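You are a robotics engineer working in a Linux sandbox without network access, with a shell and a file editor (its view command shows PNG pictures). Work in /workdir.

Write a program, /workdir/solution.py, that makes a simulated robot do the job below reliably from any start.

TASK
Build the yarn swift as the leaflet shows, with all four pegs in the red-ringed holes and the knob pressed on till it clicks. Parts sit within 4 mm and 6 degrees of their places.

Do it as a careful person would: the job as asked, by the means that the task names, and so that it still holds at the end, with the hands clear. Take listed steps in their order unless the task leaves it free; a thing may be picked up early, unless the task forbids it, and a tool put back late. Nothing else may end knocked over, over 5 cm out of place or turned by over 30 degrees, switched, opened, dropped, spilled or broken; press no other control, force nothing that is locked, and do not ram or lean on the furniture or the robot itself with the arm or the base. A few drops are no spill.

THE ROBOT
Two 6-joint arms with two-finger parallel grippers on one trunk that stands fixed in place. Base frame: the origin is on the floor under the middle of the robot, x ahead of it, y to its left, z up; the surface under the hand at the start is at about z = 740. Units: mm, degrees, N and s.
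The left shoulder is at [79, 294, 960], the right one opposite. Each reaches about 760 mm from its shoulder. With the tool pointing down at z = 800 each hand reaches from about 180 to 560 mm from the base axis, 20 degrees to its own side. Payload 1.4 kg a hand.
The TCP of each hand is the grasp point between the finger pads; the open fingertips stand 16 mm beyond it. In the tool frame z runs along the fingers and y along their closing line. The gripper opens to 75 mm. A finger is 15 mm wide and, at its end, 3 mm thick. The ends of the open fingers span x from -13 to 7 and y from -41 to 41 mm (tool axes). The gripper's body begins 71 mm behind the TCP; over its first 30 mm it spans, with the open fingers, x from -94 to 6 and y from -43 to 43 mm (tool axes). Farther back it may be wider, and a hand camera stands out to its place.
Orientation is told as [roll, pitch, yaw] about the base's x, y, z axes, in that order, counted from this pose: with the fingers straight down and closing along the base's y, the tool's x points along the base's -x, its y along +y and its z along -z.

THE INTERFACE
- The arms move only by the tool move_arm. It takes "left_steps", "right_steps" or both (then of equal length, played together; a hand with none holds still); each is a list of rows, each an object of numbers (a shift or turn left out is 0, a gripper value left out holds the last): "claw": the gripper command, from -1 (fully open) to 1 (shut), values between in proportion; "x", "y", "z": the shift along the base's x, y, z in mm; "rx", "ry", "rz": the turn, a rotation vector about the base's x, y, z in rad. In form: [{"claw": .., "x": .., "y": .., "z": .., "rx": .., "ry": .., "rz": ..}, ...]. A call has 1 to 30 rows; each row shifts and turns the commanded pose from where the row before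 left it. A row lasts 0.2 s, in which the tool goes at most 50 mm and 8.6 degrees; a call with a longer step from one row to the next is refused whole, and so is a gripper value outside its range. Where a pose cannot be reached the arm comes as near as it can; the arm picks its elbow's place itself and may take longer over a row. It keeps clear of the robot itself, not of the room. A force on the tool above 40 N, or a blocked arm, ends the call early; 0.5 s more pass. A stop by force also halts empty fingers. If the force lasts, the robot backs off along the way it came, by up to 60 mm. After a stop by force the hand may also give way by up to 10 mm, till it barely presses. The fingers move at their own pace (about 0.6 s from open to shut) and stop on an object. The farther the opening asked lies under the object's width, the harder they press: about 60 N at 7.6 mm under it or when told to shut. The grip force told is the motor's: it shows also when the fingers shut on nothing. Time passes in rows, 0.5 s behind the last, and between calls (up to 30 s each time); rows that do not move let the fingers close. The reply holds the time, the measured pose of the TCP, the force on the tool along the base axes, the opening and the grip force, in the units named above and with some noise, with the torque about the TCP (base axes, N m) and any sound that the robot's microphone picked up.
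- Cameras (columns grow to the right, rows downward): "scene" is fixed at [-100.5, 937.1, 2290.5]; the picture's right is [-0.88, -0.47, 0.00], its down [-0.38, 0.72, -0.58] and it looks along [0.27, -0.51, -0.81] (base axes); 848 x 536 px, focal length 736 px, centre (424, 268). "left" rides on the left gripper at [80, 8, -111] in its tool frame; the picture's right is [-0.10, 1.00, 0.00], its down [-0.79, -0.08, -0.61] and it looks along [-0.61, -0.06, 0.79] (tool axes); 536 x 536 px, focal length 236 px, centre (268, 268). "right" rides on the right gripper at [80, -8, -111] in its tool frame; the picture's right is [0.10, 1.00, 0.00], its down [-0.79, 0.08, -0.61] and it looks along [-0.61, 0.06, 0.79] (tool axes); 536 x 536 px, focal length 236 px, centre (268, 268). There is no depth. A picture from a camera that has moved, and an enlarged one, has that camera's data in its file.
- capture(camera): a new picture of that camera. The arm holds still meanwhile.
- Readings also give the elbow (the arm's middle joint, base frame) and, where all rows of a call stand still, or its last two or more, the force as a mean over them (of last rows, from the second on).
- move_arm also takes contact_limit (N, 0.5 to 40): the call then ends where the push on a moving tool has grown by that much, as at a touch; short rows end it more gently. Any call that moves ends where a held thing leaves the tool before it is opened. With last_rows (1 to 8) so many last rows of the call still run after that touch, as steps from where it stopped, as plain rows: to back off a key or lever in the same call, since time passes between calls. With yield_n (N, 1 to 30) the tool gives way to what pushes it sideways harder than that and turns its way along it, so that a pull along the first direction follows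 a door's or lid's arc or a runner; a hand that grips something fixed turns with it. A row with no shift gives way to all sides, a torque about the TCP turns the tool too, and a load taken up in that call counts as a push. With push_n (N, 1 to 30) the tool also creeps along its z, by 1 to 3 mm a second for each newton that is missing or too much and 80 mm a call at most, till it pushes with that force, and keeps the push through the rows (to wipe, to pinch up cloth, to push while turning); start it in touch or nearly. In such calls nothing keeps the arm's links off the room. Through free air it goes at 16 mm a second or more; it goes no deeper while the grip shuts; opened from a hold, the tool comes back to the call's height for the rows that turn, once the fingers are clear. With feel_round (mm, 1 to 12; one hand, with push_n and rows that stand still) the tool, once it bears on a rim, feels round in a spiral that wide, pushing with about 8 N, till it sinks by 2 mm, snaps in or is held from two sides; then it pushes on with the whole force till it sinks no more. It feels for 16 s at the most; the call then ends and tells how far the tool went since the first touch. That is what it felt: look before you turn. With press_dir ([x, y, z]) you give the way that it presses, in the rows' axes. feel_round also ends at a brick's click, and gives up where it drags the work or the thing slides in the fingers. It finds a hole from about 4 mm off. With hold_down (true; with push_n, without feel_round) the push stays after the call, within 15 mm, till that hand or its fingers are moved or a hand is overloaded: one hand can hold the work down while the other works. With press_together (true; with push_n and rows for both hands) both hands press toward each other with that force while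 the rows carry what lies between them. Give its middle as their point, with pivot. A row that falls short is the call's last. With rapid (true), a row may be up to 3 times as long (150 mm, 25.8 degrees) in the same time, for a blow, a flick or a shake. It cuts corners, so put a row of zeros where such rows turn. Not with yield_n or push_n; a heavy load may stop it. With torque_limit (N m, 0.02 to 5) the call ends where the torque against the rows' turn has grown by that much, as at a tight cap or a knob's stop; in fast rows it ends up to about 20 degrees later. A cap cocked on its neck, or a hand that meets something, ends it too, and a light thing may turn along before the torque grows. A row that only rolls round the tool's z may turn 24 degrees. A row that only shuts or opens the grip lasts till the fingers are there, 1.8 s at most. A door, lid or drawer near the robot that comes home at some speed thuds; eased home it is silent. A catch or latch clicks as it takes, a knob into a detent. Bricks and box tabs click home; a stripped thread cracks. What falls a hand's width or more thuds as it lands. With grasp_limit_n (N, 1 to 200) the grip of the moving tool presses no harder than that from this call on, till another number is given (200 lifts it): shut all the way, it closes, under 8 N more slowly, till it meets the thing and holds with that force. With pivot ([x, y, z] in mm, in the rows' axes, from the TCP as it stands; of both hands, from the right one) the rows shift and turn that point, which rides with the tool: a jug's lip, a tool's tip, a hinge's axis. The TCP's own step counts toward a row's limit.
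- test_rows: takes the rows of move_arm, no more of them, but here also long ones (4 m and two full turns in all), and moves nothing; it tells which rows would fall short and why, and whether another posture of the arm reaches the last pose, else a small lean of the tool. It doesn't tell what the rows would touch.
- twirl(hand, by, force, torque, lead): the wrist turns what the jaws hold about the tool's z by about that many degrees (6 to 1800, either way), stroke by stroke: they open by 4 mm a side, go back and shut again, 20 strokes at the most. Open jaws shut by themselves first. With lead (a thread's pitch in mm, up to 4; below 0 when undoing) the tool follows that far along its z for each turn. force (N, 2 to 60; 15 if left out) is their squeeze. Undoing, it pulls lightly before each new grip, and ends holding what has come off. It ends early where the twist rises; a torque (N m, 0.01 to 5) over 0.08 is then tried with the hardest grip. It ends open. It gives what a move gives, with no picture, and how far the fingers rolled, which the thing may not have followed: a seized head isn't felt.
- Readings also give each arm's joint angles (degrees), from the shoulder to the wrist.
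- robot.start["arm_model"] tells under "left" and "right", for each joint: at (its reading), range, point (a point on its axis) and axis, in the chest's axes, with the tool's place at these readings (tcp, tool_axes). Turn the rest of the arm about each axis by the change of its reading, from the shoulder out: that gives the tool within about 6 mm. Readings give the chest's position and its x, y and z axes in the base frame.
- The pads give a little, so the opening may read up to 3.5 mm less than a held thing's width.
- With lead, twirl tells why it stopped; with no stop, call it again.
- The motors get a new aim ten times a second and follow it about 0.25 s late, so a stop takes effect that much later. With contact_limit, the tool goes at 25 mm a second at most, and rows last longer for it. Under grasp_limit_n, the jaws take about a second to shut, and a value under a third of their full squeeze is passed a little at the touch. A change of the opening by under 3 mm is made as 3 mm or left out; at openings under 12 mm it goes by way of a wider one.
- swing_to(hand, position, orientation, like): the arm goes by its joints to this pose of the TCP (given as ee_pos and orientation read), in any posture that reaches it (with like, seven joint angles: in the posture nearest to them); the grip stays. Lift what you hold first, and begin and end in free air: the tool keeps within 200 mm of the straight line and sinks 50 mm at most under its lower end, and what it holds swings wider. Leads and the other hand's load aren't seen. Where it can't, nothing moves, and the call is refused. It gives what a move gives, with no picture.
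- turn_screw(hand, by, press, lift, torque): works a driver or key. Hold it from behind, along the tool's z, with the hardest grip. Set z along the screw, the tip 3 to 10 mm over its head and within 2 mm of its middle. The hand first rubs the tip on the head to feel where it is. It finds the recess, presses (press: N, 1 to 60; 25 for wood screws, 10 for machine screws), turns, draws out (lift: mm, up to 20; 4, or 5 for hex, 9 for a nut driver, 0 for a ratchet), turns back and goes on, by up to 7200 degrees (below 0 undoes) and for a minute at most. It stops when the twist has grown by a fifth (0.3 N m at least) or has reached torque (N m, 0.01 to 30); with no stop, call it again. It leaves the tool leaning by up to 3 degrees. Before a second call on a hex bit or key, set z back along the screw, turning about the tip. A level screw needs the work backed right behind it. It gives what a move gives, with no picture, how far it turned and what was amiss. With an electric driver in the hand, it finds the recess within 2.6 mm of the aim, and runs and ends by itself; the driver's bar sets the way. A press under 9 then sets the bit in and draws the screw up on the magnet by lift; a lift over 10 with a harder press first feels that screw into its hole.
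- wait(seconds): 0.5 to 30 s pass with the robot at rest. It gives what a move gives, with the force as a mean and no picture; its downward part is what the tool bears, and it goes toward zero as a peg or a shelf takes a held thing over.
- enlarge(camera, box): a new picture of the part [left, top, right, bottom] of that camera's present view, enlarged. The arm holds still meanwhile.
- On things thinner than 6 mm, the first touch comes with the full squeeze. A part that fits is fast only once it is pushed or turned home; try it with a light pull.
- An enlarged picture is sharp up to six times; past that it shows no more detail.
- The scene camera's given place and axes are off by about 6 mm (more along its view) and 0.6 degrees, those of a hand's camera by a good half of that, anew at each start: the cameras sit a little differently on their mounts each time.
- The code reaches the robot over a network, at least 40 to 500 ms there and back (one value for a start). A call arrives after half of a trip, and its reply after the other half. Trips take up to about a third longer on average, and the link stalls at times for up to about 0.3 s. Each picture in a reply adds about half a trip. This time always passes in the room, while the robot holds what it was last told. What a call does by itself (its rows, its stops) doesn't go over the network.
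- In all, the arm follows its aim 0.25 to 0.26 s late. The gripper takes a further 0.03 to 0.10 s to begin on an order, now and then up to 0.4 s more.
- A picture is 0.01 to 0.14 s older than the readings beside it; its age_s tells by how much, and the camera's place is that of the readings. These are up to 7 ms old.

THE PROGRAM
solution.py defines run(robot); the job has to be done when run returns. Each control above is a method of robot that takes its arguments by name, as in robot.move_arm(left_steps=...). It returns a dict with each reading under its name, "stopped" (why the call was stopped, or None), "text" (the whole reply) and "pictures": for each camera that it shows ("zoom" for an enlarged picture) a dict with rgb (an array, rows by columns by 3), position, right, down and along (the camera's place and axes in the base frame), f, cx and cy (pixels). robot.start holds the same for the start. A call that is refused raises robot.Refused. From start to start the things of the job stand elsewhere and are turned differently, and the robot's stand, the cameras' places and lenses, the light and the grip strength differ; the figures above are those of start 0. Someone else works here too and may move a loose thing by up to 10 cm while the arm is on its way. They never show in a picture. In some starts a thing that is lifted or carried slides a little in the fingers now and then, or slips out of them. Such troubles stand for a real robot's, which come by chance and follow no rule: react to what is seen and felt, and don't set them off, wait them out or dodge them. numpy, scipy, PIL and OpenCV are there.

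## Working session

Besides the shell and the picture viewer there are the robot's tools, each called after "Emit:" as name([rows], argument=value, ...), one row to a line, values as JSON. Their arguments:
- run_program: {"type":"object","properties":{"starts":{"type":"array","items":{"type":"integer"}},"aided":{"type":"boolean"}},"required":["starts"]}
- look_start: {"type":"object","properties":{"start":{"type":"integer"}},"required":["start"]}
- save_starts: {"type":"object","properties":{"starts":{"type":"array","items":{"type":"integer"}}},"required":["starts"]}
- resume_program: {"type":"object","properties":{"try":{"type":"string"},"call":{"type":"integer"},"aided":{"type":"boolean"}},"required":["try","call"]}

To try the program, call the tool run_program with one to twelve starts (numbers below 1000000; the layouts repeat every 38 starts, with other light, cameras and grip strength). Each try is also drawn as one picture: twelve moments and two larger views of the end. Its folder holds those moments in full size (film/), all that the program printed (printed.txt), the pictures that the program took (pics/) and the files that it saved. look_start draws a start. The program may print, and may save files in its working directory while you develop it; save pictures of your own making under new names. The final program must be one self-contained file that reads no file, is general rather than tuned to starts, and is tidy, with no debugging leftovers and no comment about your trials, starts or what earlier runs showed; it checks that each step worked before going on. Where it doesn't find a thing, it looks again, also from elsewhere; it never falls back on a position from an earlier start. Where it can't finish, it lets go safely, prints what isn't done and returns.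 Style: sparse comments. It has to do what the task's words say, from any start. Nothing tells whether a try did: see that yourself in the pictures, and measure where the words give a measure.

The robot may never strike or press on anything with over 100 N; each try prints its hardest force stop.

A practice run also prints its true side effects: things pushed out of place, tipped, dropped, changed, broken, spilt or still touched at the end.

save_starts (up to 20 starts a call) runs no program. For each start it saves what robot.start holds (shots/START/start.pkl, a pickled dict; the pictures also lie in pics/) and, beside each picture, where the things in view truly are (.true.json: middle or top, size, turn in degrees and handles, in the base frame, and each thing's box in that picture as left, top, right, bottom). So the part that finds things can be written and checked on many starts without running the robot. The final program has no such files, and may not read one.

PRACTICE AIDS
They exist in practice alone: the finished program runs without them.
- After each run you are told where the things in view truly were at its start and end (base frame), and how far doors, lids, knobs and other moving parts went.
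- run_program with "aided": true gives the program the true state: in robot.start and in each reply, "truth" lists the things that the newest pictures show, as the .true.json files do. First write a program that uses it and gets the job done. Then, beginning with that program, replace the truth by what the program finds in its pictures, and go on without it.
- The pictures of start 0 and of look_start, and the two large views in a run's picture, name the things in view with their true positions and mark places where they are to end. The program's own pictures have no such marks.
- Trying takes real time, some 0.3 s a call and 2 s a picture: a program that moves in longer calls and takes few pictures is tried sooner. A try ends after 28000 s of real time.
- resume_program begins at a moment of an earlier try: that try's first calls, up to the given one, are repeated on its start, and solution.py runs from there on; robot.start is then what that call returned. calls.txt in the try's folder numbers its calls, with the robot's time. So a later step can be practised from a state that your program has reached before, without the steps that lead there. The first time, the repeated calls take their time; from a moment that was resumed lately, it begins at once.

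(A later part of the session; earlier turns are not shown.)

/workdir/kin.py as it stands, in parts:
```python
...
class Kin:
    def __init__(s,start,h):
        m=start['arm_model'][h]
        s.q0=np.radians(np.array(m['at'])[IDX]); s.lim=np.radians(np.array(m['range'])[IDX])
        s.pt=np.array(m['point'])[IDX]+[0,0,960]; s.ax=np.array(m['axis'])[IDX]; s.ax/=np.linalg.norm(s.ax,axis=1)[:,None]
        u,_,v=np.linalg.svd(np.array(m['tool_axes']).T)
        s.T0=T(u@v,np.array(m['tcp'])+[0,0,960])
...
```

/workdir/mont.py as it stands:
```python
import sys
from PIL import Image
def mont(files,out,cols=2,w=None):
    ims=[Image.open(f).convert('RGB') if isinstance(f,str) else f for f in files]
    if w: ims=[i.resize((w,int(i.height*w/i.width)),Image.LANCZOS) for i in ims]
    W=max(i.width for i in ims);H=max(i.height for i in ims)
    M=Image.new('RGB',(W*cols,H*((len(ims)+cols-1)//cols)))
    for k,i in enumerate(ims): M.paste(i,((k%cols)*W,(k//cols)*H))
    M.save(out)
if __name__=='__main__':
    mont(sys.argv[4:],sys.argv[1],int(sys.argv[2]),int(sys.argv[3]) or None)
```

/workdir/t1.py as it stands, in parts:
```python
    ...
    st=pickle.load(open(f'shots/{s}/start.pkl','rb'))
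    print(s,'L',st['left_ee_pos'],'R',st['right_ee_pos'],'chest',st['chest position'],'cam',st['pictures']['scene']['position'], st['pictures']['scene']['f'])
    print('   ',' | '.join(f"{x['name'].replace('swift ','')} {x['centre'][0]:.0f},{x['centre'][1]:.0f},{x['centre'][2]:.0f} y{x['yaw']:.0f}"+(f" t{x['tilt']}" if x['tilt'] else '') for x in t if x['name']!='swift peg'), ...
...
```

View /workdir/pics/a.png

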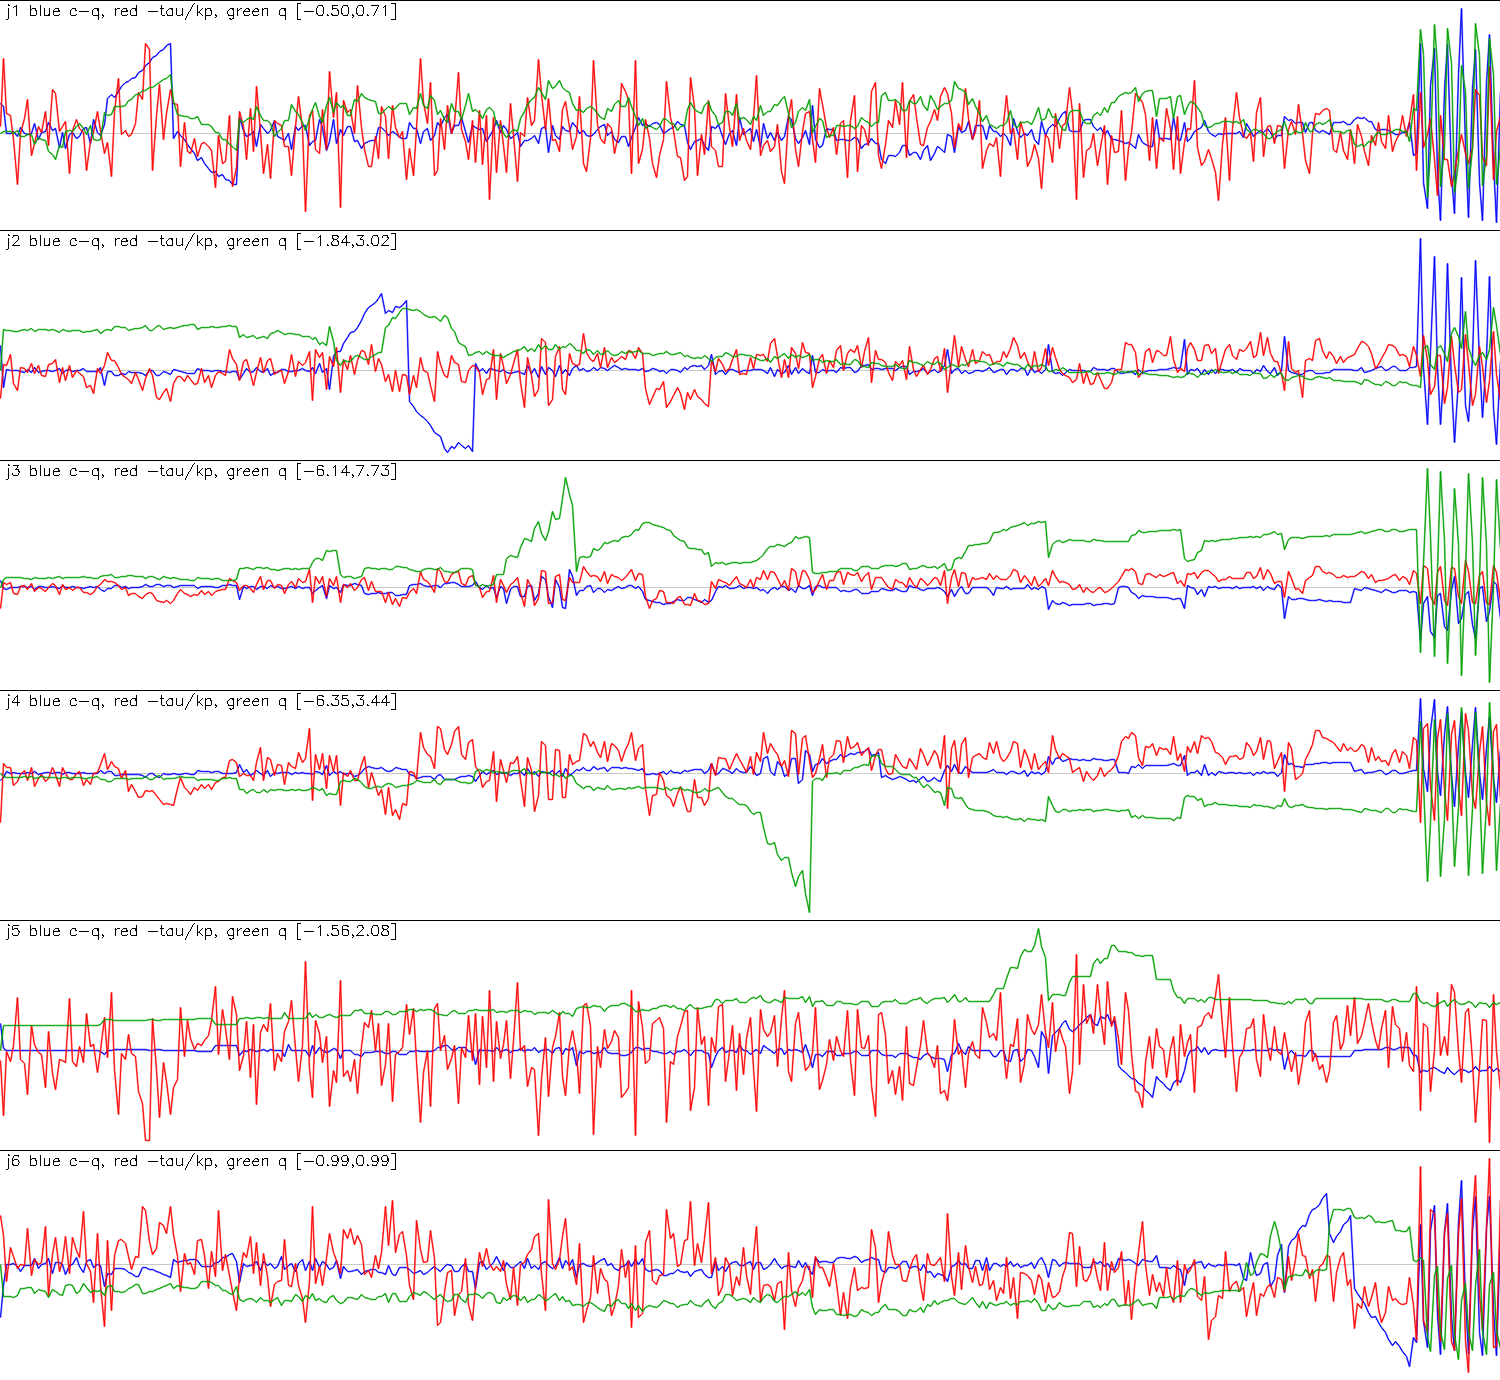

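```bash
cd /workdir; mkdir -p src
cat > src/10_geom.py <<'E'
"""Builds the yarn swift. Lengths are mm in the frame of the board's printed grid, z = 0 on its top."""
import cv2
import numpy as np
from scipy.spatial.transform import Rotation

HANDS = ('left', 'right')
DOWN = np.diag([-1., 1., -1.])
UP = np.array([0., 0., 1.])
DEG = np.pi / 180
norm = np.linalg.norm
inv = np.linalg.inv


class Failed(Exception):
    pass


def rot(v):
    v = np.asarray(v, float)
    a = norm(v, axis=-1)[..., None, None] + 1e-12
    K = np.zeros(v.shape + (3,))
    K[..., [2, 0, 1], [1, 2, 0]] = v
    K = (K - np.swapaxes(K, -1, -2)) / a
    return np.eye(3) + np.sin(a) * K + (1 - np.cos(a)) * (K @ K)


def rotvec(R):
    return Rotation.from_matrix(R).as_rotvec()


def rz(deg):
    return rot(UP * deg * DEG)


def pose(R=np.eye(3), p=(0, 0, 0)):
    R, p = np.asarray(R, float), np.asarray(p, float)
    M = np.zeros(np.broadcast_shapes(R.shape[:-2], p.shape[:-1]) + (4, 4))
    M[..., :3, :3], M[..., :3, 3], M[..., 3, 3] = R, p, 1
    return M


def flat(x, y, z=0., yaw=0.):
    return pose(rz(yaw), (x, y, z))


def apply(M, X):
    return np.asarray(X, float) @ M[:3, :3].T + M[:3, 3]


def shifted(M, d):
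    return pose(M[:3, :3], M[:3, 3] + d)


def nudged(M, x, about=None):
    about = M[:3, 3] if about is None else about
    R = rot(x[3:6])
    return pose(R @ M[:3, :3], R @ (M[:3, 3] - about) + about + x[:3])


def gap(A, B):
    """Shift and turn that take pose B to pose A."""
    return np.concatenate([A[..., :3, 3] - B[..., :3, 3],
                           rotvec(A[..., :3, :3] @ np.swapaxes(B[..., :3, :3], -1, -2))], -1)


def unit(v):
    return v / (norm(v, axis=-1, keepdims=True) + 1e-12)


def orthonormal(R):
    u, _, v = np.linalg.svd(R)
    return u @ v


def wrap(a, period=360.):
    return (a + period / 2) % period - period / 2


def yaw_of(M):
    return np.arctan2(M[1, 0], M[0, 0]) / DEG


def tilt_of(M):
    return np.arccos(np.clip(M[2, 2], -1, 1)) / DEG


def skew(v):
    return np.cross(np.eye(3), v)

E
cat > src/20_kin.py <<'E'

JOINTS = [0, 1, 3, 4, 5, 6]
POSE_WEIGHT = np.array([1, 1, 1, 200, 200, 200.])


class Chain:
    """An arm's nominal kinematics in the base frame."""

    def __init__(self, start, hand):
        m = start['arm_model'][hand]
        chest = np.array(start['chest position'])
        self.zero = np.array(m['at'])[JOINTS] * DEG
        self.low, self.high = np.array(m['range'])[JOINTS].T * DEG
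        self.point = np.array(m['point'])[JOINTS] + chest
        self.axis = unit(np.array(m['axis'])[JOINTS])
        self.tool = pose(orthonormal(np.array(m['tool_axes']).T), np.array(m['tcp']) + chest)

    def frames(self, q):
        R = rot(self.axis * (q - self.zero)[..., None])
        steps = pose(R, self.point - np.einsum('...ij,...j->...i', R, self.point))
        M = steps[..., 0, :, :]
        links = [M]
        for j in range(1, 6):
            M = M @ steps[..., j, :, :]
            links.append(M)
        links = np.stack(links, -3)
        axes = np.einsum('...ij,...j->...i', links[..., :3, :3], self.axis)
        points = np.einsum('...ij,...j->...i', links[..., :3, :3], self.point) + links[..., :3, 3]
        return M @ self.tool, axes, points

    def fk(self, q):
        return self.frames(q)[0]

    def jacobian(self, q):
        M, axes, points = self.frames(q)
        return M, np.swapaxes(np.concatenate([np.cross(axes, M[..., None, :3, 3] - points), axes], -1), -1, -2)

    def ik(self, M, q, rounds=40):
        q = np.broadcast_to(q, M.shape[:-2] + (6,)).copy()
        for _ in range(rounds):
            F, J = self.jacobian(q)
            e = gap(M, F) * POSE_WEIGHT
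            if np.abs(e).max() < 2e-3:
                break
            Jt = np.swapaxes(J, -1, -2) * POSE_WEIGHT
            d = np.linalg.solve(Jt @ np.swapaxes(Jt, -1, -2) + 10 * np.eye(6), Jt @ e[..., None])[..., 0]
            q = np.clip(q + d / np.maximum(1, np.abs(d).max(-1, keepdims=True) / .35), self.low, self.high)
        return q, np.abs(e).max(-1)

    def gravity(self, q):
        M, axes, P = self.frames(q)
        hand = M[..., :3, 3] + M[..., :3, :3] @ np.array([-40., 0, -105])
        masses = ((2, (P[..., 1, :] + P[..., 2, :]) / 2, 1.2), (3, (P[..., 2, :] + P[..., 3, :]) / 2, 1.),
                  (4, (P[..., 3, :] + P[..., 4, :]) / 2, .45), (5, P[..., 5, :], .4), (6, hand, .8))
        torque = np.zeros(q.shape)
        for n, x, kg in masses:
            torque[..., :n] -= (axes * np.cross(x[..., None, :] - P, UP)).sum(-1)[..., :n] * kg * 9.81e-3
        return torque


def nominal_mount(hand):
    s = 1 if hand == 'left' else -1
    axes = [[-.0978 * s, .9952, 0], [-.7869, -.0774 * s, -.6123], [-.6093, -.0599 * s, .7906]]
    return pose(orthonormal(np.array(axes).T), (80, 8 * s, -111))


class Calibration:
    """Learns from the hand cameras where the board lies and how the links differ from the motors' readings."""
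    # per arm: joint offsets, camera turn and shift, flex under weight, play by direction, play by weight
    MEAN = np.r_[np.zeros(12), 0, .05, .03, .3, 0, 0, -.12, -.04, 0, -.04, -.08, -.04, 0, 0, 0, .13, .2, 0]
    SPREAD = np.r_[1.2, 1, 1, 3, 2, 3, [.4] * 3, 3, 3, 5, .01, .05, .08, .3, .5, .01, [.05] * 6, .01, .05, .05, .1, .15, .05]

    def __init__(self, chains, board):
        self.chains, self.guess = chains, board
        self.mean = np.r_[np.zeros(6), self.MEAN, self.MEAN]
        self.spread = np.r_[25, 25, 4, .3, .5, 2, self.SPREAD, self.SPREAD]
        self.x = self.mean.copy()
        self.views = {h: [] for h in HANDS}

    def own(self, hand):
        first = 6 + 30 * HANDS.index(hand)
        return np.arange(first, first + 30)

    def board(self, x=None):
        x = self.x if x is None else x
        return self.guess @ pose(rot(x[..., 3:6] * DEG), x[..., :3])

    def bend(self, hand, torque, way, x=None):
        a = (self.x if x is None else x)[..., self.own(hand)]
        return (a[..., :6] + a[..., 12:18] * torque + a[..., 18:24] * way + a[..., 24:] * np.tanh(torque / .1)) * DEG

    def mount(self, hand, x=None):
        a = (self.x if x is None else x)[..., self.own(hand)]
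        return nominal_mount(hand) @ pose(rot(a[..., 6:9] * DEG), a[..., 9:12])

    def camera(self, hand, q, way, torque=None, x=None):
        chain = self.chains[hand]
        torque = chain.gravity(q) if torque is None else torque
        return inv(self.board(x)) @ chain.fk(q + self.bend(hand, torque, way, x)) @ self.mount(hand, x)

    def motors(self, hand, camera, q):
        chain = self.chains[hand]
        link, miss = chain.ik(self.board() @ camera @ inv(self.mount(hand)), q)
        return link - self.bend(hand, chain.gravity(link), 0), miss

    def learn(self, hand, q, way, C, info):
        noise = inv(info) + np.diag(np.r_[.4, .4, .3, [.08 * DEG] * 3] ** 2)
        views = self.views[hand]
        views[:] = [v for v in views if np.abs(v[0] - q).max() > 2 * DEG][-45:]
        views.append((q, way.copy(), self.chains[hand].gravity(q), C, np.linalg.cholesky(inv(noise)).T))
        for _ in range(3 if len(views) < 6 else 1):
            H = np.diag(self.spread ** -2.)
            g = (self.mean - self.x) / self.spread ** 2
            for h in HANDS:
                if not self.views[h]:
                    continue
                qs, ways, torques, Cs, Ls = map(np.array, zip(*self.views[h]))
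                free = np.r_[np.arange(6), self.own(h)]
                xs = np.vstack([self.x, self.x + 1e-3 * np.eye(len(self.x))[free]])[:, None]
                E = self.camera(h, qs, ways, torques, xs)
                r = np.einsum('nij,knj->kni', Ls, gap(E.reshape(-1, 4, 4), np.tile(Cs, (len(E), 1, 1))).reshape(len(E), -1, 6))
                w = 1 / np.sqrt(1 + (r[0] ** 2).sum(1, keepdims=True) / 40) if len(qs) > 5 else 1
                J = ((r[1:] - r[0]) * w).reshape(len(free), -1) / 1e-3
                H[np.ix_(free, free)] += J @ J.T
                g[free] -= J @ (r[0] * w).ravel()
            self.x = self.x + np.linalg.solve(H, g)

E
cat > src/30_grid.py <<'E'

GRID_LINE = np.array([25., 0.])
BOARD_HALF = np.array([185., 480.])


def blue_mask(rgb):
    r, g, b = np.moveaxis(rgb.astype('f4') + 4, -1, 0)
    return (b > 1.27 * r) & (g > 1.07 * r) & (b > 1.08 * g) & (b < 1.75 * g)


def sample(image, uv):
    p = (uv.reshape(-1, 2) - .5).astype('f4')
    n = len(p)
    p = np.vstack([p, np.zeros((256 - n % 256, 2), 'f4')]).reshape(-1, 256, 2)
    out = cv2.remap(image, p[..., 0], p[..., 1], cv2.INTER_LINEAR, borderMode=cv2.BORDER_REPLICATE)
    return out.reshape((-1,) + image.shape[2:])[:n].reshape(uv.shape[:-1] + image.shape[2:])


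class View:
    """A picture with its camera's pose C in the board's frame."""

    def __init__(self, picture, C, camera):
        self.rgb, self.f, self.C, self.camera = picture['rgb'], picture['f'], C, camera
        self.centre = np.array([picture['cx'], picture['cy']])
        self.size = np.array(self.rgb.shape[1::-1])
        self.info = None
        self.screens = []

    def project(self, X):
        c = (np.asarray(X, float) - self.C[:3, 3]) @ self.C[:3, :3]
        return c[..., :2] / np.maximum(c[..., 2:], 1) * self.f + self.centre

    def depth(self, X):
        return (X - self.C[:3, 3]) @ self.C[:3, 2]

    def rays(self, uv):
        return np.concatenate([(uv - self.centre) / self.f, np.ones(uv.shape[:-1] + (1,))], -1)

    def on_plane(self, uv, z=0.):
        w = self.rays(uv) @ self.C[:3, :3].T
        t = (z - self.C[2, 3]) / np.minimum(w[..., 2:], -1e-3)
        return self.C[:3, 3] + w * t

    def inside(self, uv, margin=0):
        return ((uv > margin) & (uv < self.size - margin)).all(-1)

    def line_points(self):
        """Points on thin light lines in blue surroundings, with their normals and contrast."""
        s = float(np.clip(.35 * self.f * max(.5, -self.C[2, 2]) / self.C[2, 3], 1, 3))
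        g = cv2.GaussianBlur(np.log(self.rgb[..., :2].astype('f4').mean(-1) + 8), (0, 0), s)
        gx, gy, xx, yy, xy = [cv2.Sobel(g, -1, i, j, scale=k) for i, j, k in
                              ((1, 0, 1 / 8), (0, 1, 1 / 8), (2, 0, 1 / 4), (0, 2, 1 / 4), (1, 1, 1 / 4))]
        sxx, syy, sxy = [cv2.GaussianBlur(m, (0, 0), .7 * s) for m in (xx, yy, xy)]
        angle = np.arctan2(-2 * sxy, syy - sxx) / 2
        nx, ny = np.cos(angle), np.sin(angle)
        curve = xx * nx * nx + 2 * xy * nx * ny + yy * ny * ny
        t = -(gx * nx + gy * ny) / np.minimum(curve, -1e-9)
        blue = blue_mask(cv2.GaussianBlur(self.rgb, (0, 0), 1.5 * s))
        noise = 1.48 * np.median(np.abs(curve[blue])) if blue.any() else 1
        ok = blue & (np.abs(t) < .55) & (-curve > max(2.2 * noise, .004 / s ** 2))
        n = np.c_[nx[ok], ny[ok]]
        uv = np.argwhere(ok)[:, ::-1] + .5 + n * t[ok][:, None]
        d, blue = 3 * s + .5, blue.astype('f4')
        left, right = sample(g, uv + n * d), sample(g, uv - n * d)
        height = sample(g, uv) - np.maximum(left, right)
        good = ((sample(blue, uv + n * (d + 1)) > .9) & (sample(blue, uv - n * (d + 1)) > .9) & (height > .01)
                & (np.abs(left - right) < height + .01) & self.inside(uv, d))
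        return uv[good], n[good], height[good]

    def locate(self, wide=False):
        """Corrects the camera's pose by the grid lines; tells whether that worked."""
        uv, n, height = self.line_points()
        X = self.on_plane(uv)
        run = np.abs(self.on_plane(uv + n[:, ::-1] * [-1, 1]) - X)[:, :2]
        keep = (run.min(1) < .45 * run.max(1)) & (self.depth(X) < max(600, 2.2 * self.C[2, 3]))
        if keep.sum() < 60:
            return False
        rays, axis = self.rays(uv[keep]), run.argmin(1)[keep]
        strength = np.minimum(height[keep] / np.median(height[keep]), 1.5)
        C = self.coarse_pose(rays, axis, strength) if wide else self.C.copy()
        prior = np.diag([.02] * 3 + [300.] * 3) if wide else np.diag([.3] * 3 + [2e4] * 3)
        first, each = C.copy(), np.arange(len(rays))
        for scale in [8, 8, 5, 5] * wide + [4, 3, 2, 2, 1, 1, .6, .4, .3, .3, .3]:
            w = rays @ C[:3, :3].T
            t = -C[2, 3] / np.minimum(w[:, 2], -1e-3)
            lever = w * t[:, None]
            r = wrap(C[axis, 3] + lever[each, axis] - GRID_LINE[axis], 50)
            G = np.eye(3)[axis]
            G[:, 2] = t * w[each, axis] / C[2, 3]
            J = np.c_[G, np.cross(lever, G)]
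            sigma = np.hypot(.3 * norm(G, axis=1) * t / self.f, .04)
            weight = strength / (1 + (r / np.maximum(scale, 1.5 * sigma)) ** 2) ** 2 / sigma ** 2 / 8
            H = J.T @ (J * weight[:, None]) + prior
            C = nudged(C, -np.linalg.solve(H, J.T @ (weight * r) + prior @ gap(C, first)))
        on_line = np.abs(r) < np.maximum(.4, 2.5 * sigma)
        if on_line.mean() < .45 or min(on_line[axis == k].sum() for k in (0, 1)) < 25:
            return False
        self.C, self.info = C, H
        return True

    def coarse_pose(self, rays, axis, strength):
        pick = np.linspace(0, len(rays) - 1, 700).astype(int)
        rays, axis, strength, C = rays[pick], axis[pick], strength[pick], self.C
        steps = np.arange(-7.5, 8, 2.5) * DEG * min(1, 400 / C[2, 3])
        Rs = rot(np.stack(np.meshgrid(steps, steps, steps), -1).reshape(-1, 3)) @ C[:3, :3]
        w = np.einsum('kij,nj->kni', Rs, rays)
        slope = np.where(axis == 0, w[..., 0], w[..., 1]) / np.maximum(-w[..., 2], .05)
        best = None
        for z in C[2, 3] + np.arange(-14, 15, 7):
            waves = np.exp(2j * np.pi * slope * z / 50) * strength
            sums = np.stack([waves[:, axis == k].sum(1) for k in (0, 1)], 1)
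            k = np.abs(sums).sum(1).argmax()
            if best is None or np.abs(sums[k]).sum() > np.abs(best[0]).sum():
                best = sums[k], Rs[k], z
        xy = C[:2, 3] + wrap(GRID_LINE - np.angle(best[0]) * 25 / np.pi - C[:2, 3], 50)
        return pose(best[1], np.r_[xy, best[2]])

E
cat > t7.py <<'E'
import glob,pickle,time
for f in sorted(glob.glob('src/[123]0*.py')): exec(open(f).read())
np.set_printoptions(precision=2,suppress=True,linewidth=170)
def campose(p): return pose(orthonormal(np.array([p['right'],p['down'],p['along']]).T),p['position'])
for s in (0,1,2,10):
    log=pickle.load(open(f'runs/006_start{s}/log.pkl','rb'));st=log[0][2]
    b=[t for t in st['truth'] if 'board' in t['name']][0]
    ch={h:Chain(st,h) for h in HANDS};cal=Calibration(ch,flat(*b['centre'][:2],746,b['yaw']+90));E=[];t0=time.time()
    way={h:np.zeros(6) for h in HANDS};lq={h:ch[h].zero for h in HANDS}
    for tag,h,r,cmd in log[1:]:
        if tag!='pic' or r['pic']['f']<300: continue
        M=pose(Rotation.from_euler('xyz',r[h+'_orientation'],degrees=True).as_matrix()@DOWN,r[h+'_ee_pos'])
        q=ch[h].ik(M,np.array(r[h+'_joint angles'])[JOINTS]*DEG)[0];way[h]=np.sign(q-lq[h]);lq[h]=q
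        C=cal.camera(h,q,way[h]);v=View(r['pic'],C,h);ok=v.locate(len(cal.views[h])<2)
        tcp=inv(nominal_mount(h));e=gap(v.C@tcp,C@tcp);e[3:]/=DEG
        if not ok: print('fail')
        if len(cal.views[h])>5: E.append(e)
        elif s==0: print(h,e)
        cal.learn(h,q,way[h],v.C,v.info)
    print(s,np.std(E,0),np.abs(E).max(0),time.time()-t0,cal.x[:6],[cal.x[cal.own(h)][9:12] for h in HANDS])
E
python3 t7.py
```

```text
left [ 3.59 -3.76 -2.11 -3.22  0.9   1.26]
left [ 0.66  2.29  0.15  0.56  0.   -0.09]
left [-0.7  -0.64  1.54 -0.05 -0.02  0.13]
left [ 0.25 -1.08 -0.72  0.02 -0.24 -0.32]
left [-0.48  2.78 -1.74  0.04 -0.17  0.37]
left [ 1.33 -0.26  1.12 -0.04 -0.4  -0.12]
right [-8.05  3.8  -0.6   2.34 -1.76 -1.05]
right [-7.4  -0.28 -0.86  0.17  0.08  0.25]
right [ 2.67 -1.02 -0.37  0.03  0.07 -0.01]
right [ 1.55  0.22 -0.12 -0.56  0.19  0.21]
right [ 0.65  0.61  0.52 -0.01  0.15 -0.03]
right [-3.31 -0.23 -0.18  0.2  -0.   -0.02]
0 [0.99 1.31 0.53 0.14 0.13 0.15] [2.84 3.   1.23 0.29 0.32 0.39] 1.6742451190948486 [-2.49 10.96  0.85 -0.05  0.65  1.64] [array([ 0.42, -2.02,  0.04]), array([ 2.97, -2.75, -0.65])]
1 [0.94 0.92 0.38 0.2  0.16 0.1 ] [2.65 2.04 0.91 0.42 0.33 0.24] 1.4442038536071777 [-8.03 -6.01 -5.64  0.01  1.01 -1.2 ] [array([-0.81,  0.77,  7.99]), array([ 1.04, -1.49, -2.  ])]
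2 [0.44 0.58 0.51 0.17 0.15 0.16] [1.11 1.6  1.   0.3  0.48 0.4 ] 1.2400097846984863 [  2.89 -11.51  -2.91   0.02   0.66  -2.04] [array([ 0.39,  2.58, -6.1 ]), array([-0.71, -1.84, -4.93])]
10 [1.73 1.19 0.61 0.12 0.1  0.11] [6.03 3.03 1.66 0.29 0.35 0.18] 1.6650621891021729 [-5.96 -1.79  0.05 -0.2   1.03 -0.25] [array([0.48, 1.68, 6.44]), array([ 2.32, -0.22, -0.75])]
```

```bash
cd /workdir; cat > src/50_arm.py <<'E'

STICK = np.array([.35, 1.3, .9, .6, .55, .55]) * DEG
PLAY = .12 * DEG


def picture_pose(picture):
    return pose(orthonormal(np.array([picture[k] for k in ('right', 'down', 'along')]).T), picture['position'])


def tool_pose(p, yaw=0., lean=0., side=0.):
    """Fingers down at p, turned by yaw, leaning ahead by lean and toward their closing line by side."""
    return pose(rz(yaw) @ rot([0, -lean * DEG, 0]) @ rot([side * DEG, 0, 0]) @ DOWN, p)


def blend(A, B, s):
    d = gap(B, A) * np.asarray(s, float)[:, None]
    return pose(rot(d[:, 3:]) @ A[:3, :3], A[:3, 3] + d[:, :3])


class Arm:
    def __init__(self, rig, hand):
        self.rig, self.hand, self.cal, self.chain = rig, hand, rig.cal, rig.cal.chains[hand]
        self.eye = nominal_mount(hand)
        self.q, self.way = self.chain.zero, np.zeros(6)
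        self.fix, self.fixed_at = np.zeros(6), self.q
        self.read(rig.robot.start)
        self.aim, self.sent = self.q.copy(), self.chain.fk(self.q)
        self.edges = np.array([-STICK, STICK])

    def read(self, reply):
        h = self.hand
        R = Rotation.from_euler('xyz', reply[h + '_orientation'], degrees=True).as_matrix() @ DOWN
        told = np.array(reply[h + '_joint angles'])[JOINTS] * DEG
        M, J = self.chain.jacobian(told)
        w = np.r_[[1 / .1] * 3, [1 / (.05 * DEG)] * 3] ** 2
        e = gap(pose(R, reply[h + '_ee_pos']), M)
        q = told + np.linalg.solve(J.T @ (J * w[:, None]) + np.eye(6) / (.04 * DEG) ** 2, J.T @ (w * e))
        self.way = np.clip(self.way + (q - self.q) / PLAY, -1, 1)
        self.q, self.opening = q, reply[h + '_opening']

    def correction(self, q):
        return self.fix * np.exp(-(np.abs(q - self.fixed_at).max(-1, keepdims=True) / (20 * DEG)) ** 2)

    def camera(self, q=None):
        q = self.q if q is None else q
        return self.cal.camera(self.hand, q + self.correction(q), self.way)

    def tool(self, q=None):
        return self.camera(q) @ inv(self.eye)

    def joints(self, M):
        """Motor angles that put the tool at M, and by how much they miss it."""
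        q, miss = self.cal.motors(self.hand, M @ self.eye, self.q)
        return q - self.correction(q), miss

    def send(self, aims, claw=None, **options):
        rows = []
        for M in self.chain.fk(np.array(aims)):
            d = gap(M, self.sent)
            n = int(max(norm(d[:3]) / 48, norm(d[3:]) / .145)) + 1
            rows += [dict(zip(('x', 'y', 'z', 'rx', 'ry', 'rz'), (d / n).tolist()))] * n
            self.sent = M
        if claw is not None:
            rows = [dict(row, claw=float(claw)) for row in rows]
        self.aim = np.array(aims[-1])
        for i in range(0, len(rows), 30):
            reply = self.rig.call('move_arm', **{self.hand + '_steps': rows[i:i + 30]}, **options)
            if reply['stopped']:
                self.aim, self.sent = self.q.copy(), self.chain.fk(self.q)
                break
        return reply

    def path(self, start, goals, speed):
        poses = []
        for goal in goals:
            d = gap(goal, start)
            n = int(np.ceil(1.25 * max(norm(d[:3]), 330 * norm(d[3:])) / (speed / 5) + .01))
            s = np.arange(1, n + 1) / n
            poses.append(blend(start, goal, s - .25 * np.sin(2 * np.pi * s) / (2 * np.pi)))
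            start = goal
        return np.concatenate(poses)

    def move(self, *goals, speed=190, claw=None):
        qs, miss = self.joints(self.path(self.tool(), goals, speed))
        if miss[-1] > 1:
            raise Failed(f'the {self.hand} arm cannot reach there')
        return self.send(list(qs + self.edges.mean(0)) + [qs[-1] + self.edges.mean(0)], claw)

    def slide(self, goal, moving, rows=2):
        """Moves the chosen joints to goal against their friction, and learns how large that is."""
        before, side = self.q, (goal > self.q).astype(int)
        each = np.arange(6)
        edge = self.edges[side, each]
        start = np.where(moving, self.q + .8 * edge + .2 * self.edges.mean(0), self.q + self.edges.mean(0))
        end = np.where(moving, goal + edge, start)
        self.send([start + (end - start) * s for s in np.linspace(0, 1, rows)] + [end])
        sign = 2 * side - 1
        slid = (self.q - before) * sign > .08 * DEG
        learnt = np.where(slid, edge + .7 * (end - self.q - edge), edge + sign * .12 * STICK)
        self.edges[side, each] = np.where(moving, learnt, edge)

    def settle(self, M, within=.7, tries=5):
        for _ in range(tries):
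            e = gap(M, self.tool())
            if norm(e[:3]) < within and norm(e[3:]) < .6 * DEG:
                break
            goal = self.joints(M)[0]
            J = self.chain.jacobian(self.q)[1] * np.array([1, 1, 1, 80, 80, 80])[:, None]
            self.slide(goal, norm(J, axis=0) * np.abs(goal - self.q) > .45 * within)

    def claw(self, opening, **options):
        return self.send([self.aim], np.clip(1 - opening / 37.5, -1, 1), **options)

    def look(self, at=None, span=None):
        """A picture, enlarged to span mm round the point at, placed by the grid where that shows."""
        view = View(dict(rgb=np.zeros((536, 536, 3)), **self.rig.lens[self.hand]), self.camera(), self.hand)
        view = self.rig.picture(view, at, span)
        views = self.cal.views[self.hand]
        if view.locate(len(views) < 3):
            self.cal.learn(self.hand, self.q, self.way, view.C, view.info)
            link = self.chain.ik(self.cal.board() @ view.C @ inv(self.cal.mount(self.hand)), self.q)[0]
            self.fix = link - self.q - self.cal.bend(self.hand, self.chain.gravity(self.q), self.way)
            self.fixed_at = self.q
        return view


class Rig:
    def __init__(self, robot, board):
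        self.robot = robot
        self.lens = {c: {k: p[k] for k in ('f', 'cx', 'cy')} for c, p in robot.start['pictures'].items()}
        self.cal = Calibration({h: Chain(robot.start, h) for h in HANDS}, board)
        self.arms = {h: Arm(self, h) for h in HANDS}

    def call(self, name, **arguments):
        reply = getattr(self.robot, name)(**arguments)
        for arm in self.arms.values():
            if arm.hand + '_ee_pos' in reply:
                arm.read(reply)
        return reply

    def picture(self, view, at, span):
        half = view.size[1] if at is None else max(view.size[1] / 12, span / 2 * view.f / view.depth(np.asarray(at)))
        if half > .45 * view.size[1]:
            picture = self.call('capture', camera=view.camera)['pictures'][view.camera]
        else:
            half = np.round(half * view.size / view.size[1])
            mid = np.round(np.clip(view.project(at), half, view.size - half))
            box = [int(b) for b in np.r_[mid - half, mid + half]]
            picture = self.call('enlarge', camera=view.camera, box=box)['pictures']['zoom']
        return View(picture, view.C, view.camera)

E
cat > dev_rec.py <<'E'

import pickle, copy
class Recorder:
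    def __init__(s, robot):
        s.robot=robot; s.start=robot.start; s.Refused=robot.Refused; s.log=[]; s.notes=[]
        s.log.append(('start',{},s.strip(robot.start)))
    def strip(s,r):
        r=dict(r)
        r['pictures']={c:{k:v for k,v in p.items() if k!='rgb'} for c,p in r.get('pictures',{}).items()}
        return r
    def __getattr__(s,name):
        def f(**k):
            r=getattr(s.robot,name)(**k); s.log.append((name,k,s.strip(r))); return r
        return f
    def save(s): pickle.dump((s.log,s.notes),open('rec.pkl','wb'))
E
cat > ex3.py <<'E'
def run(robot):
    robot=Recorder(robot)
    try: go(robot)
    finally: robot.save()
def go(robot):
    np.set_printoptions(precision=2,suppress=True,linewidth=170)
    tr=robot.start['truth'];b=[t for t in tr if 'board' in t['name']][0]
    B=flat(*b['centre'][:2],746,b['yaw']+90);rig=Rig(robot,B);L,R=rig.arms['left'],rig.arms['right']
    def where(n,k=0): return apply(inv(B),[t for t in tr if t['name']==n][k]['centre'])
    def note(tag,v): robot.notes.append((tag,len(robot.log)-1,v.C,{h:(a.tool(),a.opening) for h,a in rig.arms.items()}));print(tag,len(robot.log)-1,v.info is not None)
    for a,s in((L,1),(R,-1)):
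        a.look()
        for p,y,l in(([-100,s*330,190],s*30,0),([0,s*330,170],-s*40,20),([-30,s*200,160],-s*70,0),([-80,s*250,170],0,10)):
            a.move(tool_pose(p,y,l));v=a.look()
    for o in(75,50,25,0):
        for a in(L,R):
            a.claw(o);note(f'fingers{o}',a.look(a.tool()[:3,3],110))
    def pick(a,p,yaw=0,lean=0,o=40):
        M=tool_pose(p,yaw,lean)
        a.move(shifted(M,[0,0,70]),claw=1-o/37.5);a.look();a.move(shifted(M,[0,0,25]));a.look(p,160)
        a.move(M,speed=60);a.settle(M);print('err',gap(M,a.tool()),a.edges/DEG);note('before',a.look(p,130))
        a.claw(0,grasp_limit_n=25);note('held',a.look(p,130));print(a.opening)
        a.move(shifted(M,[0,0,50]),speed=50);return M
    def show(a,o,s,drop):
        M=tool_pose([-40,s*20,150+drop],-s*10);a.move(shifted(a.tool(),[0,0,40]),M);p=M[:3,3]-[0,0,drop]
        note('own',a.look(p,140));note('ownzoom',a.look(p,50))
        o.move(tool_pose([-50,-s*110,215],s*85,75));a.look()
        note('wide',o.look());note('side',o.look(p+[0,0,drop/2],150));note('sidezoom',o.look(p,50));note('tcp',o.look(M[:3,3],70))
        o.move(tool_pose([-80,-s*250,190]))
    def back(a,M):
        a.move(shifted(M,[0,0,90]),shifted(M,[0,0,20]));a.settle(shifted(M,[0,0,20]));a.move(M,speed=25);note('back',a.look(M[:3,3],150));a.claw(40);a.move(shifted(M,[0,0,90]))
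    p=where('swift peg');M=pick(R,p+[0,0,25]);show(R,L,-1,77);back(R,M)
    p=where('swift spindle');M=pick(R,p+[0,0,22],-70*0,o=30);show(R,L,-1,66);back(R,M)
    R.move(tool_pose([-80,-250,190]))
    p=where('swift knob');M=pick(L,p+[0,0,7],o=50);show(L,R,1,18)
    L.move(tool_pose([-40,40,200],-80,70));R.move(tool_pose([-40,-70,235],85,70));note('under',R.look());note('under',R.look(L.tool()[:3,3],60))
E
cat src/10* src/20* src/30* src/50* dev_rec.py ex3.py > solution.py
```

```text
(no output)
```

Emit:
run_program(starts=[10], aided=true)

```text
start 10: the program ran to its end; ended at 160 s after 131 calls; force stops 0; side effects: sw knob is still touched; picture: runs/009_start10/film.png
truly, at the start (base frame, mm): lower swift foot middle [339.0, 12.0, 758.0], turned 80.0 degrees; upper swift foot middle [326.0, 290.0, 758.0], turned -90.0 degrees; swift spindle middle [401.0, -330.0, 795.0], turned -90.0 degrees; swift riser middle [497.0, 402.0, 761.0], turned 57.0 degrees; bearing ring middle [535.0, 46.0, 750.0], turned 129.0 degrees; lower swift arm middle [251.0, 218.0, 755.0], turned -90.0 degrees; upper swift arm middle [251.0, -258.0, 755.0], turned -90.0 degrees; swift peg middle [401.0, -230.0, 805.0], turned -90.0 degrees; swift peg middle [401.0, -280.0, 805.0], turned -90.0 degrees; swift peg middle [401.0, -380.0, 805.0], turned -90.0 degrees; swift peg middle [401.0, -430.0, 805.0], turned -90.0 degrees; swift knob middle [478.0, 215.0, 757.0], turned -108.0 degrees; peg block middle [401.0, -330.0, 756.0], turned -90.0 degrees; blue project board middle [381.0, -20.0, 743.0], turned -90.0 degrees
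truly, at the end (base frame, mm): lower swift foot middle [339.0, 12.0, 758.0], turned 80.0 degrees; upper swift foot middle [326.0, 290.0, 758.0], turned -90.0 degrees; swift spindle middle [357.0, -334.0, 765.0], turned -85.0 degrees; swift riser middle [497.0, 402.0, 761.0], turned 57.0 degrees; bearing ring middle [535.0, 46.0, 750.0], turned 129.0 degrees; lower swift arm middle [251.0, 218.0, 755.0], turned -90.0 degrees; upper swift arm middle [251.0, -258.0, 755.0], turned -90.0 degrees; swift peg middle [342.0, -233.0, 766.0], turned -87.0 degrees; swift peg middle [400.0, -283.0, 805.0], turned -90.0 degrees; swift peg middle [401.0, -383.0, 805.0], turned -89.0 degrees; swift peg middle [401.0, -433.0, 805.0], turned -89.0 degrees; swift knob middle [343.0, 13.0, 944.0], turned -175.0 degrees; blue project board middle [381.0, -20.0, 743.0], turned -90.0 degrees; peg block middle [400.0, -333.0, 756.0], turned -89.0 degrees; swift leaflet middle [712.0, -3.0, 873.0], turned -92.0 degrees
fingers75 20 True
fingers75 22 True
fingers50 24 True
fingers50 26 True
fingers25 28 True
fingers25 30 True
fingers0 32 True
fingers0 34 True
err [-1.63  0.46 -0.85  0.    0.    0.  ] [[-0.22 -1.29 -0.62 -0.53 -0.62 -0.55]
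 [ 0.21  1.21  0.51  0.54  0.55  0.46]]
before 45 True
held 47 True
13.7
own 50 True
ownzoom 51 True
wide 54 True
side 55 False
sidezoom 56 False
tcp 57 False
back 66 True
err [-0.67  0.75  0.25  0.    0.   -0.  ] [[-0.23 -1.32 -0.92 -0.29 -0.41 -0.65]
 [ 0.19  1.22  0.15  0.75  0.38  0.54]]
before 79 True
held 81 True
11.0
own 84 True
ownzoom 85 True
wide 88 True
side 89 False
sidezoom 90 False
tcp 91 False
back 100 True
err [-2.09  0.39 -1.91  0.    0.    0.  ] [[-0.11 -1.84 -0.59 -0.62 -0.55 -0.42]
 [ 0.2   1.13  0.51  0.47  0.72  0.55]]
before 114 True
held 116 True
27.0
own 119 True
ownzoom 120 True
wide 123 True
side 124 True
sidezoom 125 False
tcp 126 False
under 130 True
under 131 False
```

```bash
cd /workdir; d=runs/009_start10/pics; python3 mont.py pics/a.png 4 450 $d/{045,047,050,051,055,056,057,066,085,089,090,100,116,120,124,131}_zoom.png
```

```text
Traceback (most recent call last):
  File "/workdir/mont.py", line 11, in <module>
    mont(sys.argv[4:],sys.argv[1],int(sys.argv[2]),int(sys.argv[3]) or None)
    ~~~~^^^^^^^^^^^^^^^^^^^^^^^^^^^^^^^^^^^^^^^^^^^^^^^^^^^^^^^^^^^^^^^^^^^^
  File "/workdir/mont.py", line 4, in mont
    ims=[Image.open(f).convert('RGB') if isinstance(f,str) else f for f in files]
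         ~~~~~~~~~~^^^
FileNotFoundError: [Errno 2] No such file or directory: 'runs/009_start10/pics/045_zoom.png'
```

View /workdir/pics/a.png

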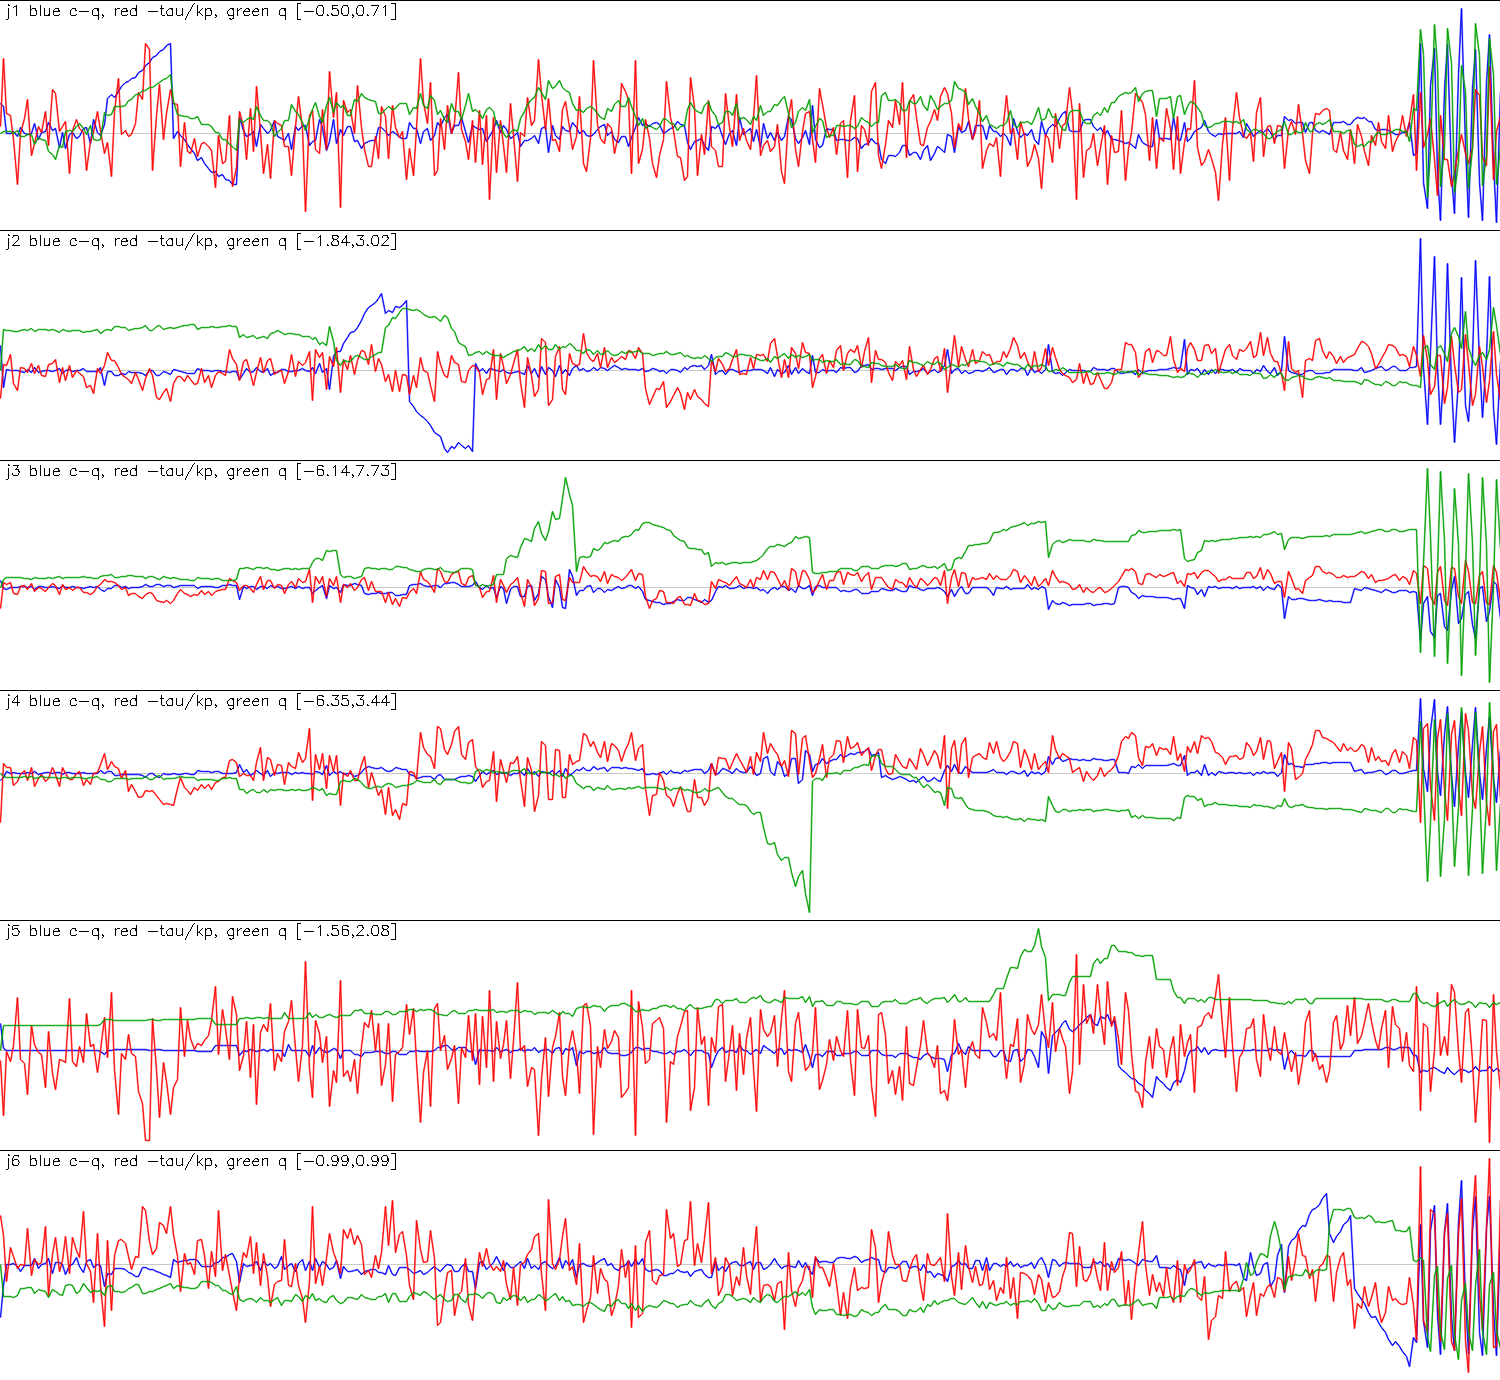

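```bash
cd /workdir; cat > dev.py <<'E'
import glob,pickle,os,re,json,time,sys
import numpy as np, cv2
from PIL import Image
from mont import mont
np.set_printoptions(precision=2,suppress=True,linewidth=170)
def load(d,rgb=True):
    log,notes=pickle.load(open(d+'/rec.pkl','rb'))
    files=sorted(glob.glob(d+'/pics/*.png'),key=lambda f:int(os.path.basename(f).split('_')[0]))
    files=[f for f in files if not os.path.basename(f).startswith('000_')]
    k=0
    for i,(n,a,r) in enumerate(log):
        for c,p in r.get('pictures',{}).items():
            if i==0: p['file']=f'{d}/pics/000_{c}.png'
            else: p['file']=files[k];k+=1
    return log,notes
def pic(log,i,c=None):
    ps=log[i][2]['pictures'];p=dict(ps[c] if c else list(ps.values())[0])
    p['rgb']=np.array(Image.open(p['file']).convert('RGB'));return p
E
ls runs/009_start10/pics | grep png | tr '\n' ' '; python3 -c "
from dev import *
log,notes=load('runs/009_start10')
mont([Image.fromarray(pic(log,i)['rgb']) for i in (45,47,50,51,55,56,57,66,85,89,90,100,116,120,124,131)],'pics/b.png',4,450)"
```

```text
000_left.png 000_right.png 000_scene.png 001_left.png 003_left.png 006_left.png 008_left.png 011_left.png 012_right.png 014_right.png 017_right.png 019_right.png 022_right.png 024_zoom.png 026_zoom.png 028_zoom.png 030_zoom.png 033_zoom.png 035_zoom.png 037_zoom.png 039_zoom.png 042_right.png 044_zoom.png 052_zoom.png 055_zoom.png 058_zoom.png 059_zoom.png 063_right.png 064_left.png 065_zoom.png 066_zoom.png 067_zoom.png 079_zoom.png 083_right.png 086_zoom.png 094_zoom.png 096_zoom.png 100_zoom.png 101_zoom.png 104_right.png 105_left.png 106_zoom.png 107_zoom.png 108_zoom.png 119_zoom.png 125_left.png 128_zoom.png 136_zoom.png 138_zoom.png 142_zoom.png 143_zoom.png 145_left.png 146_right.png 147_zoom.png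 148_zoom.png 149_zoom.png 155_right.png 156_zoom.png 
```

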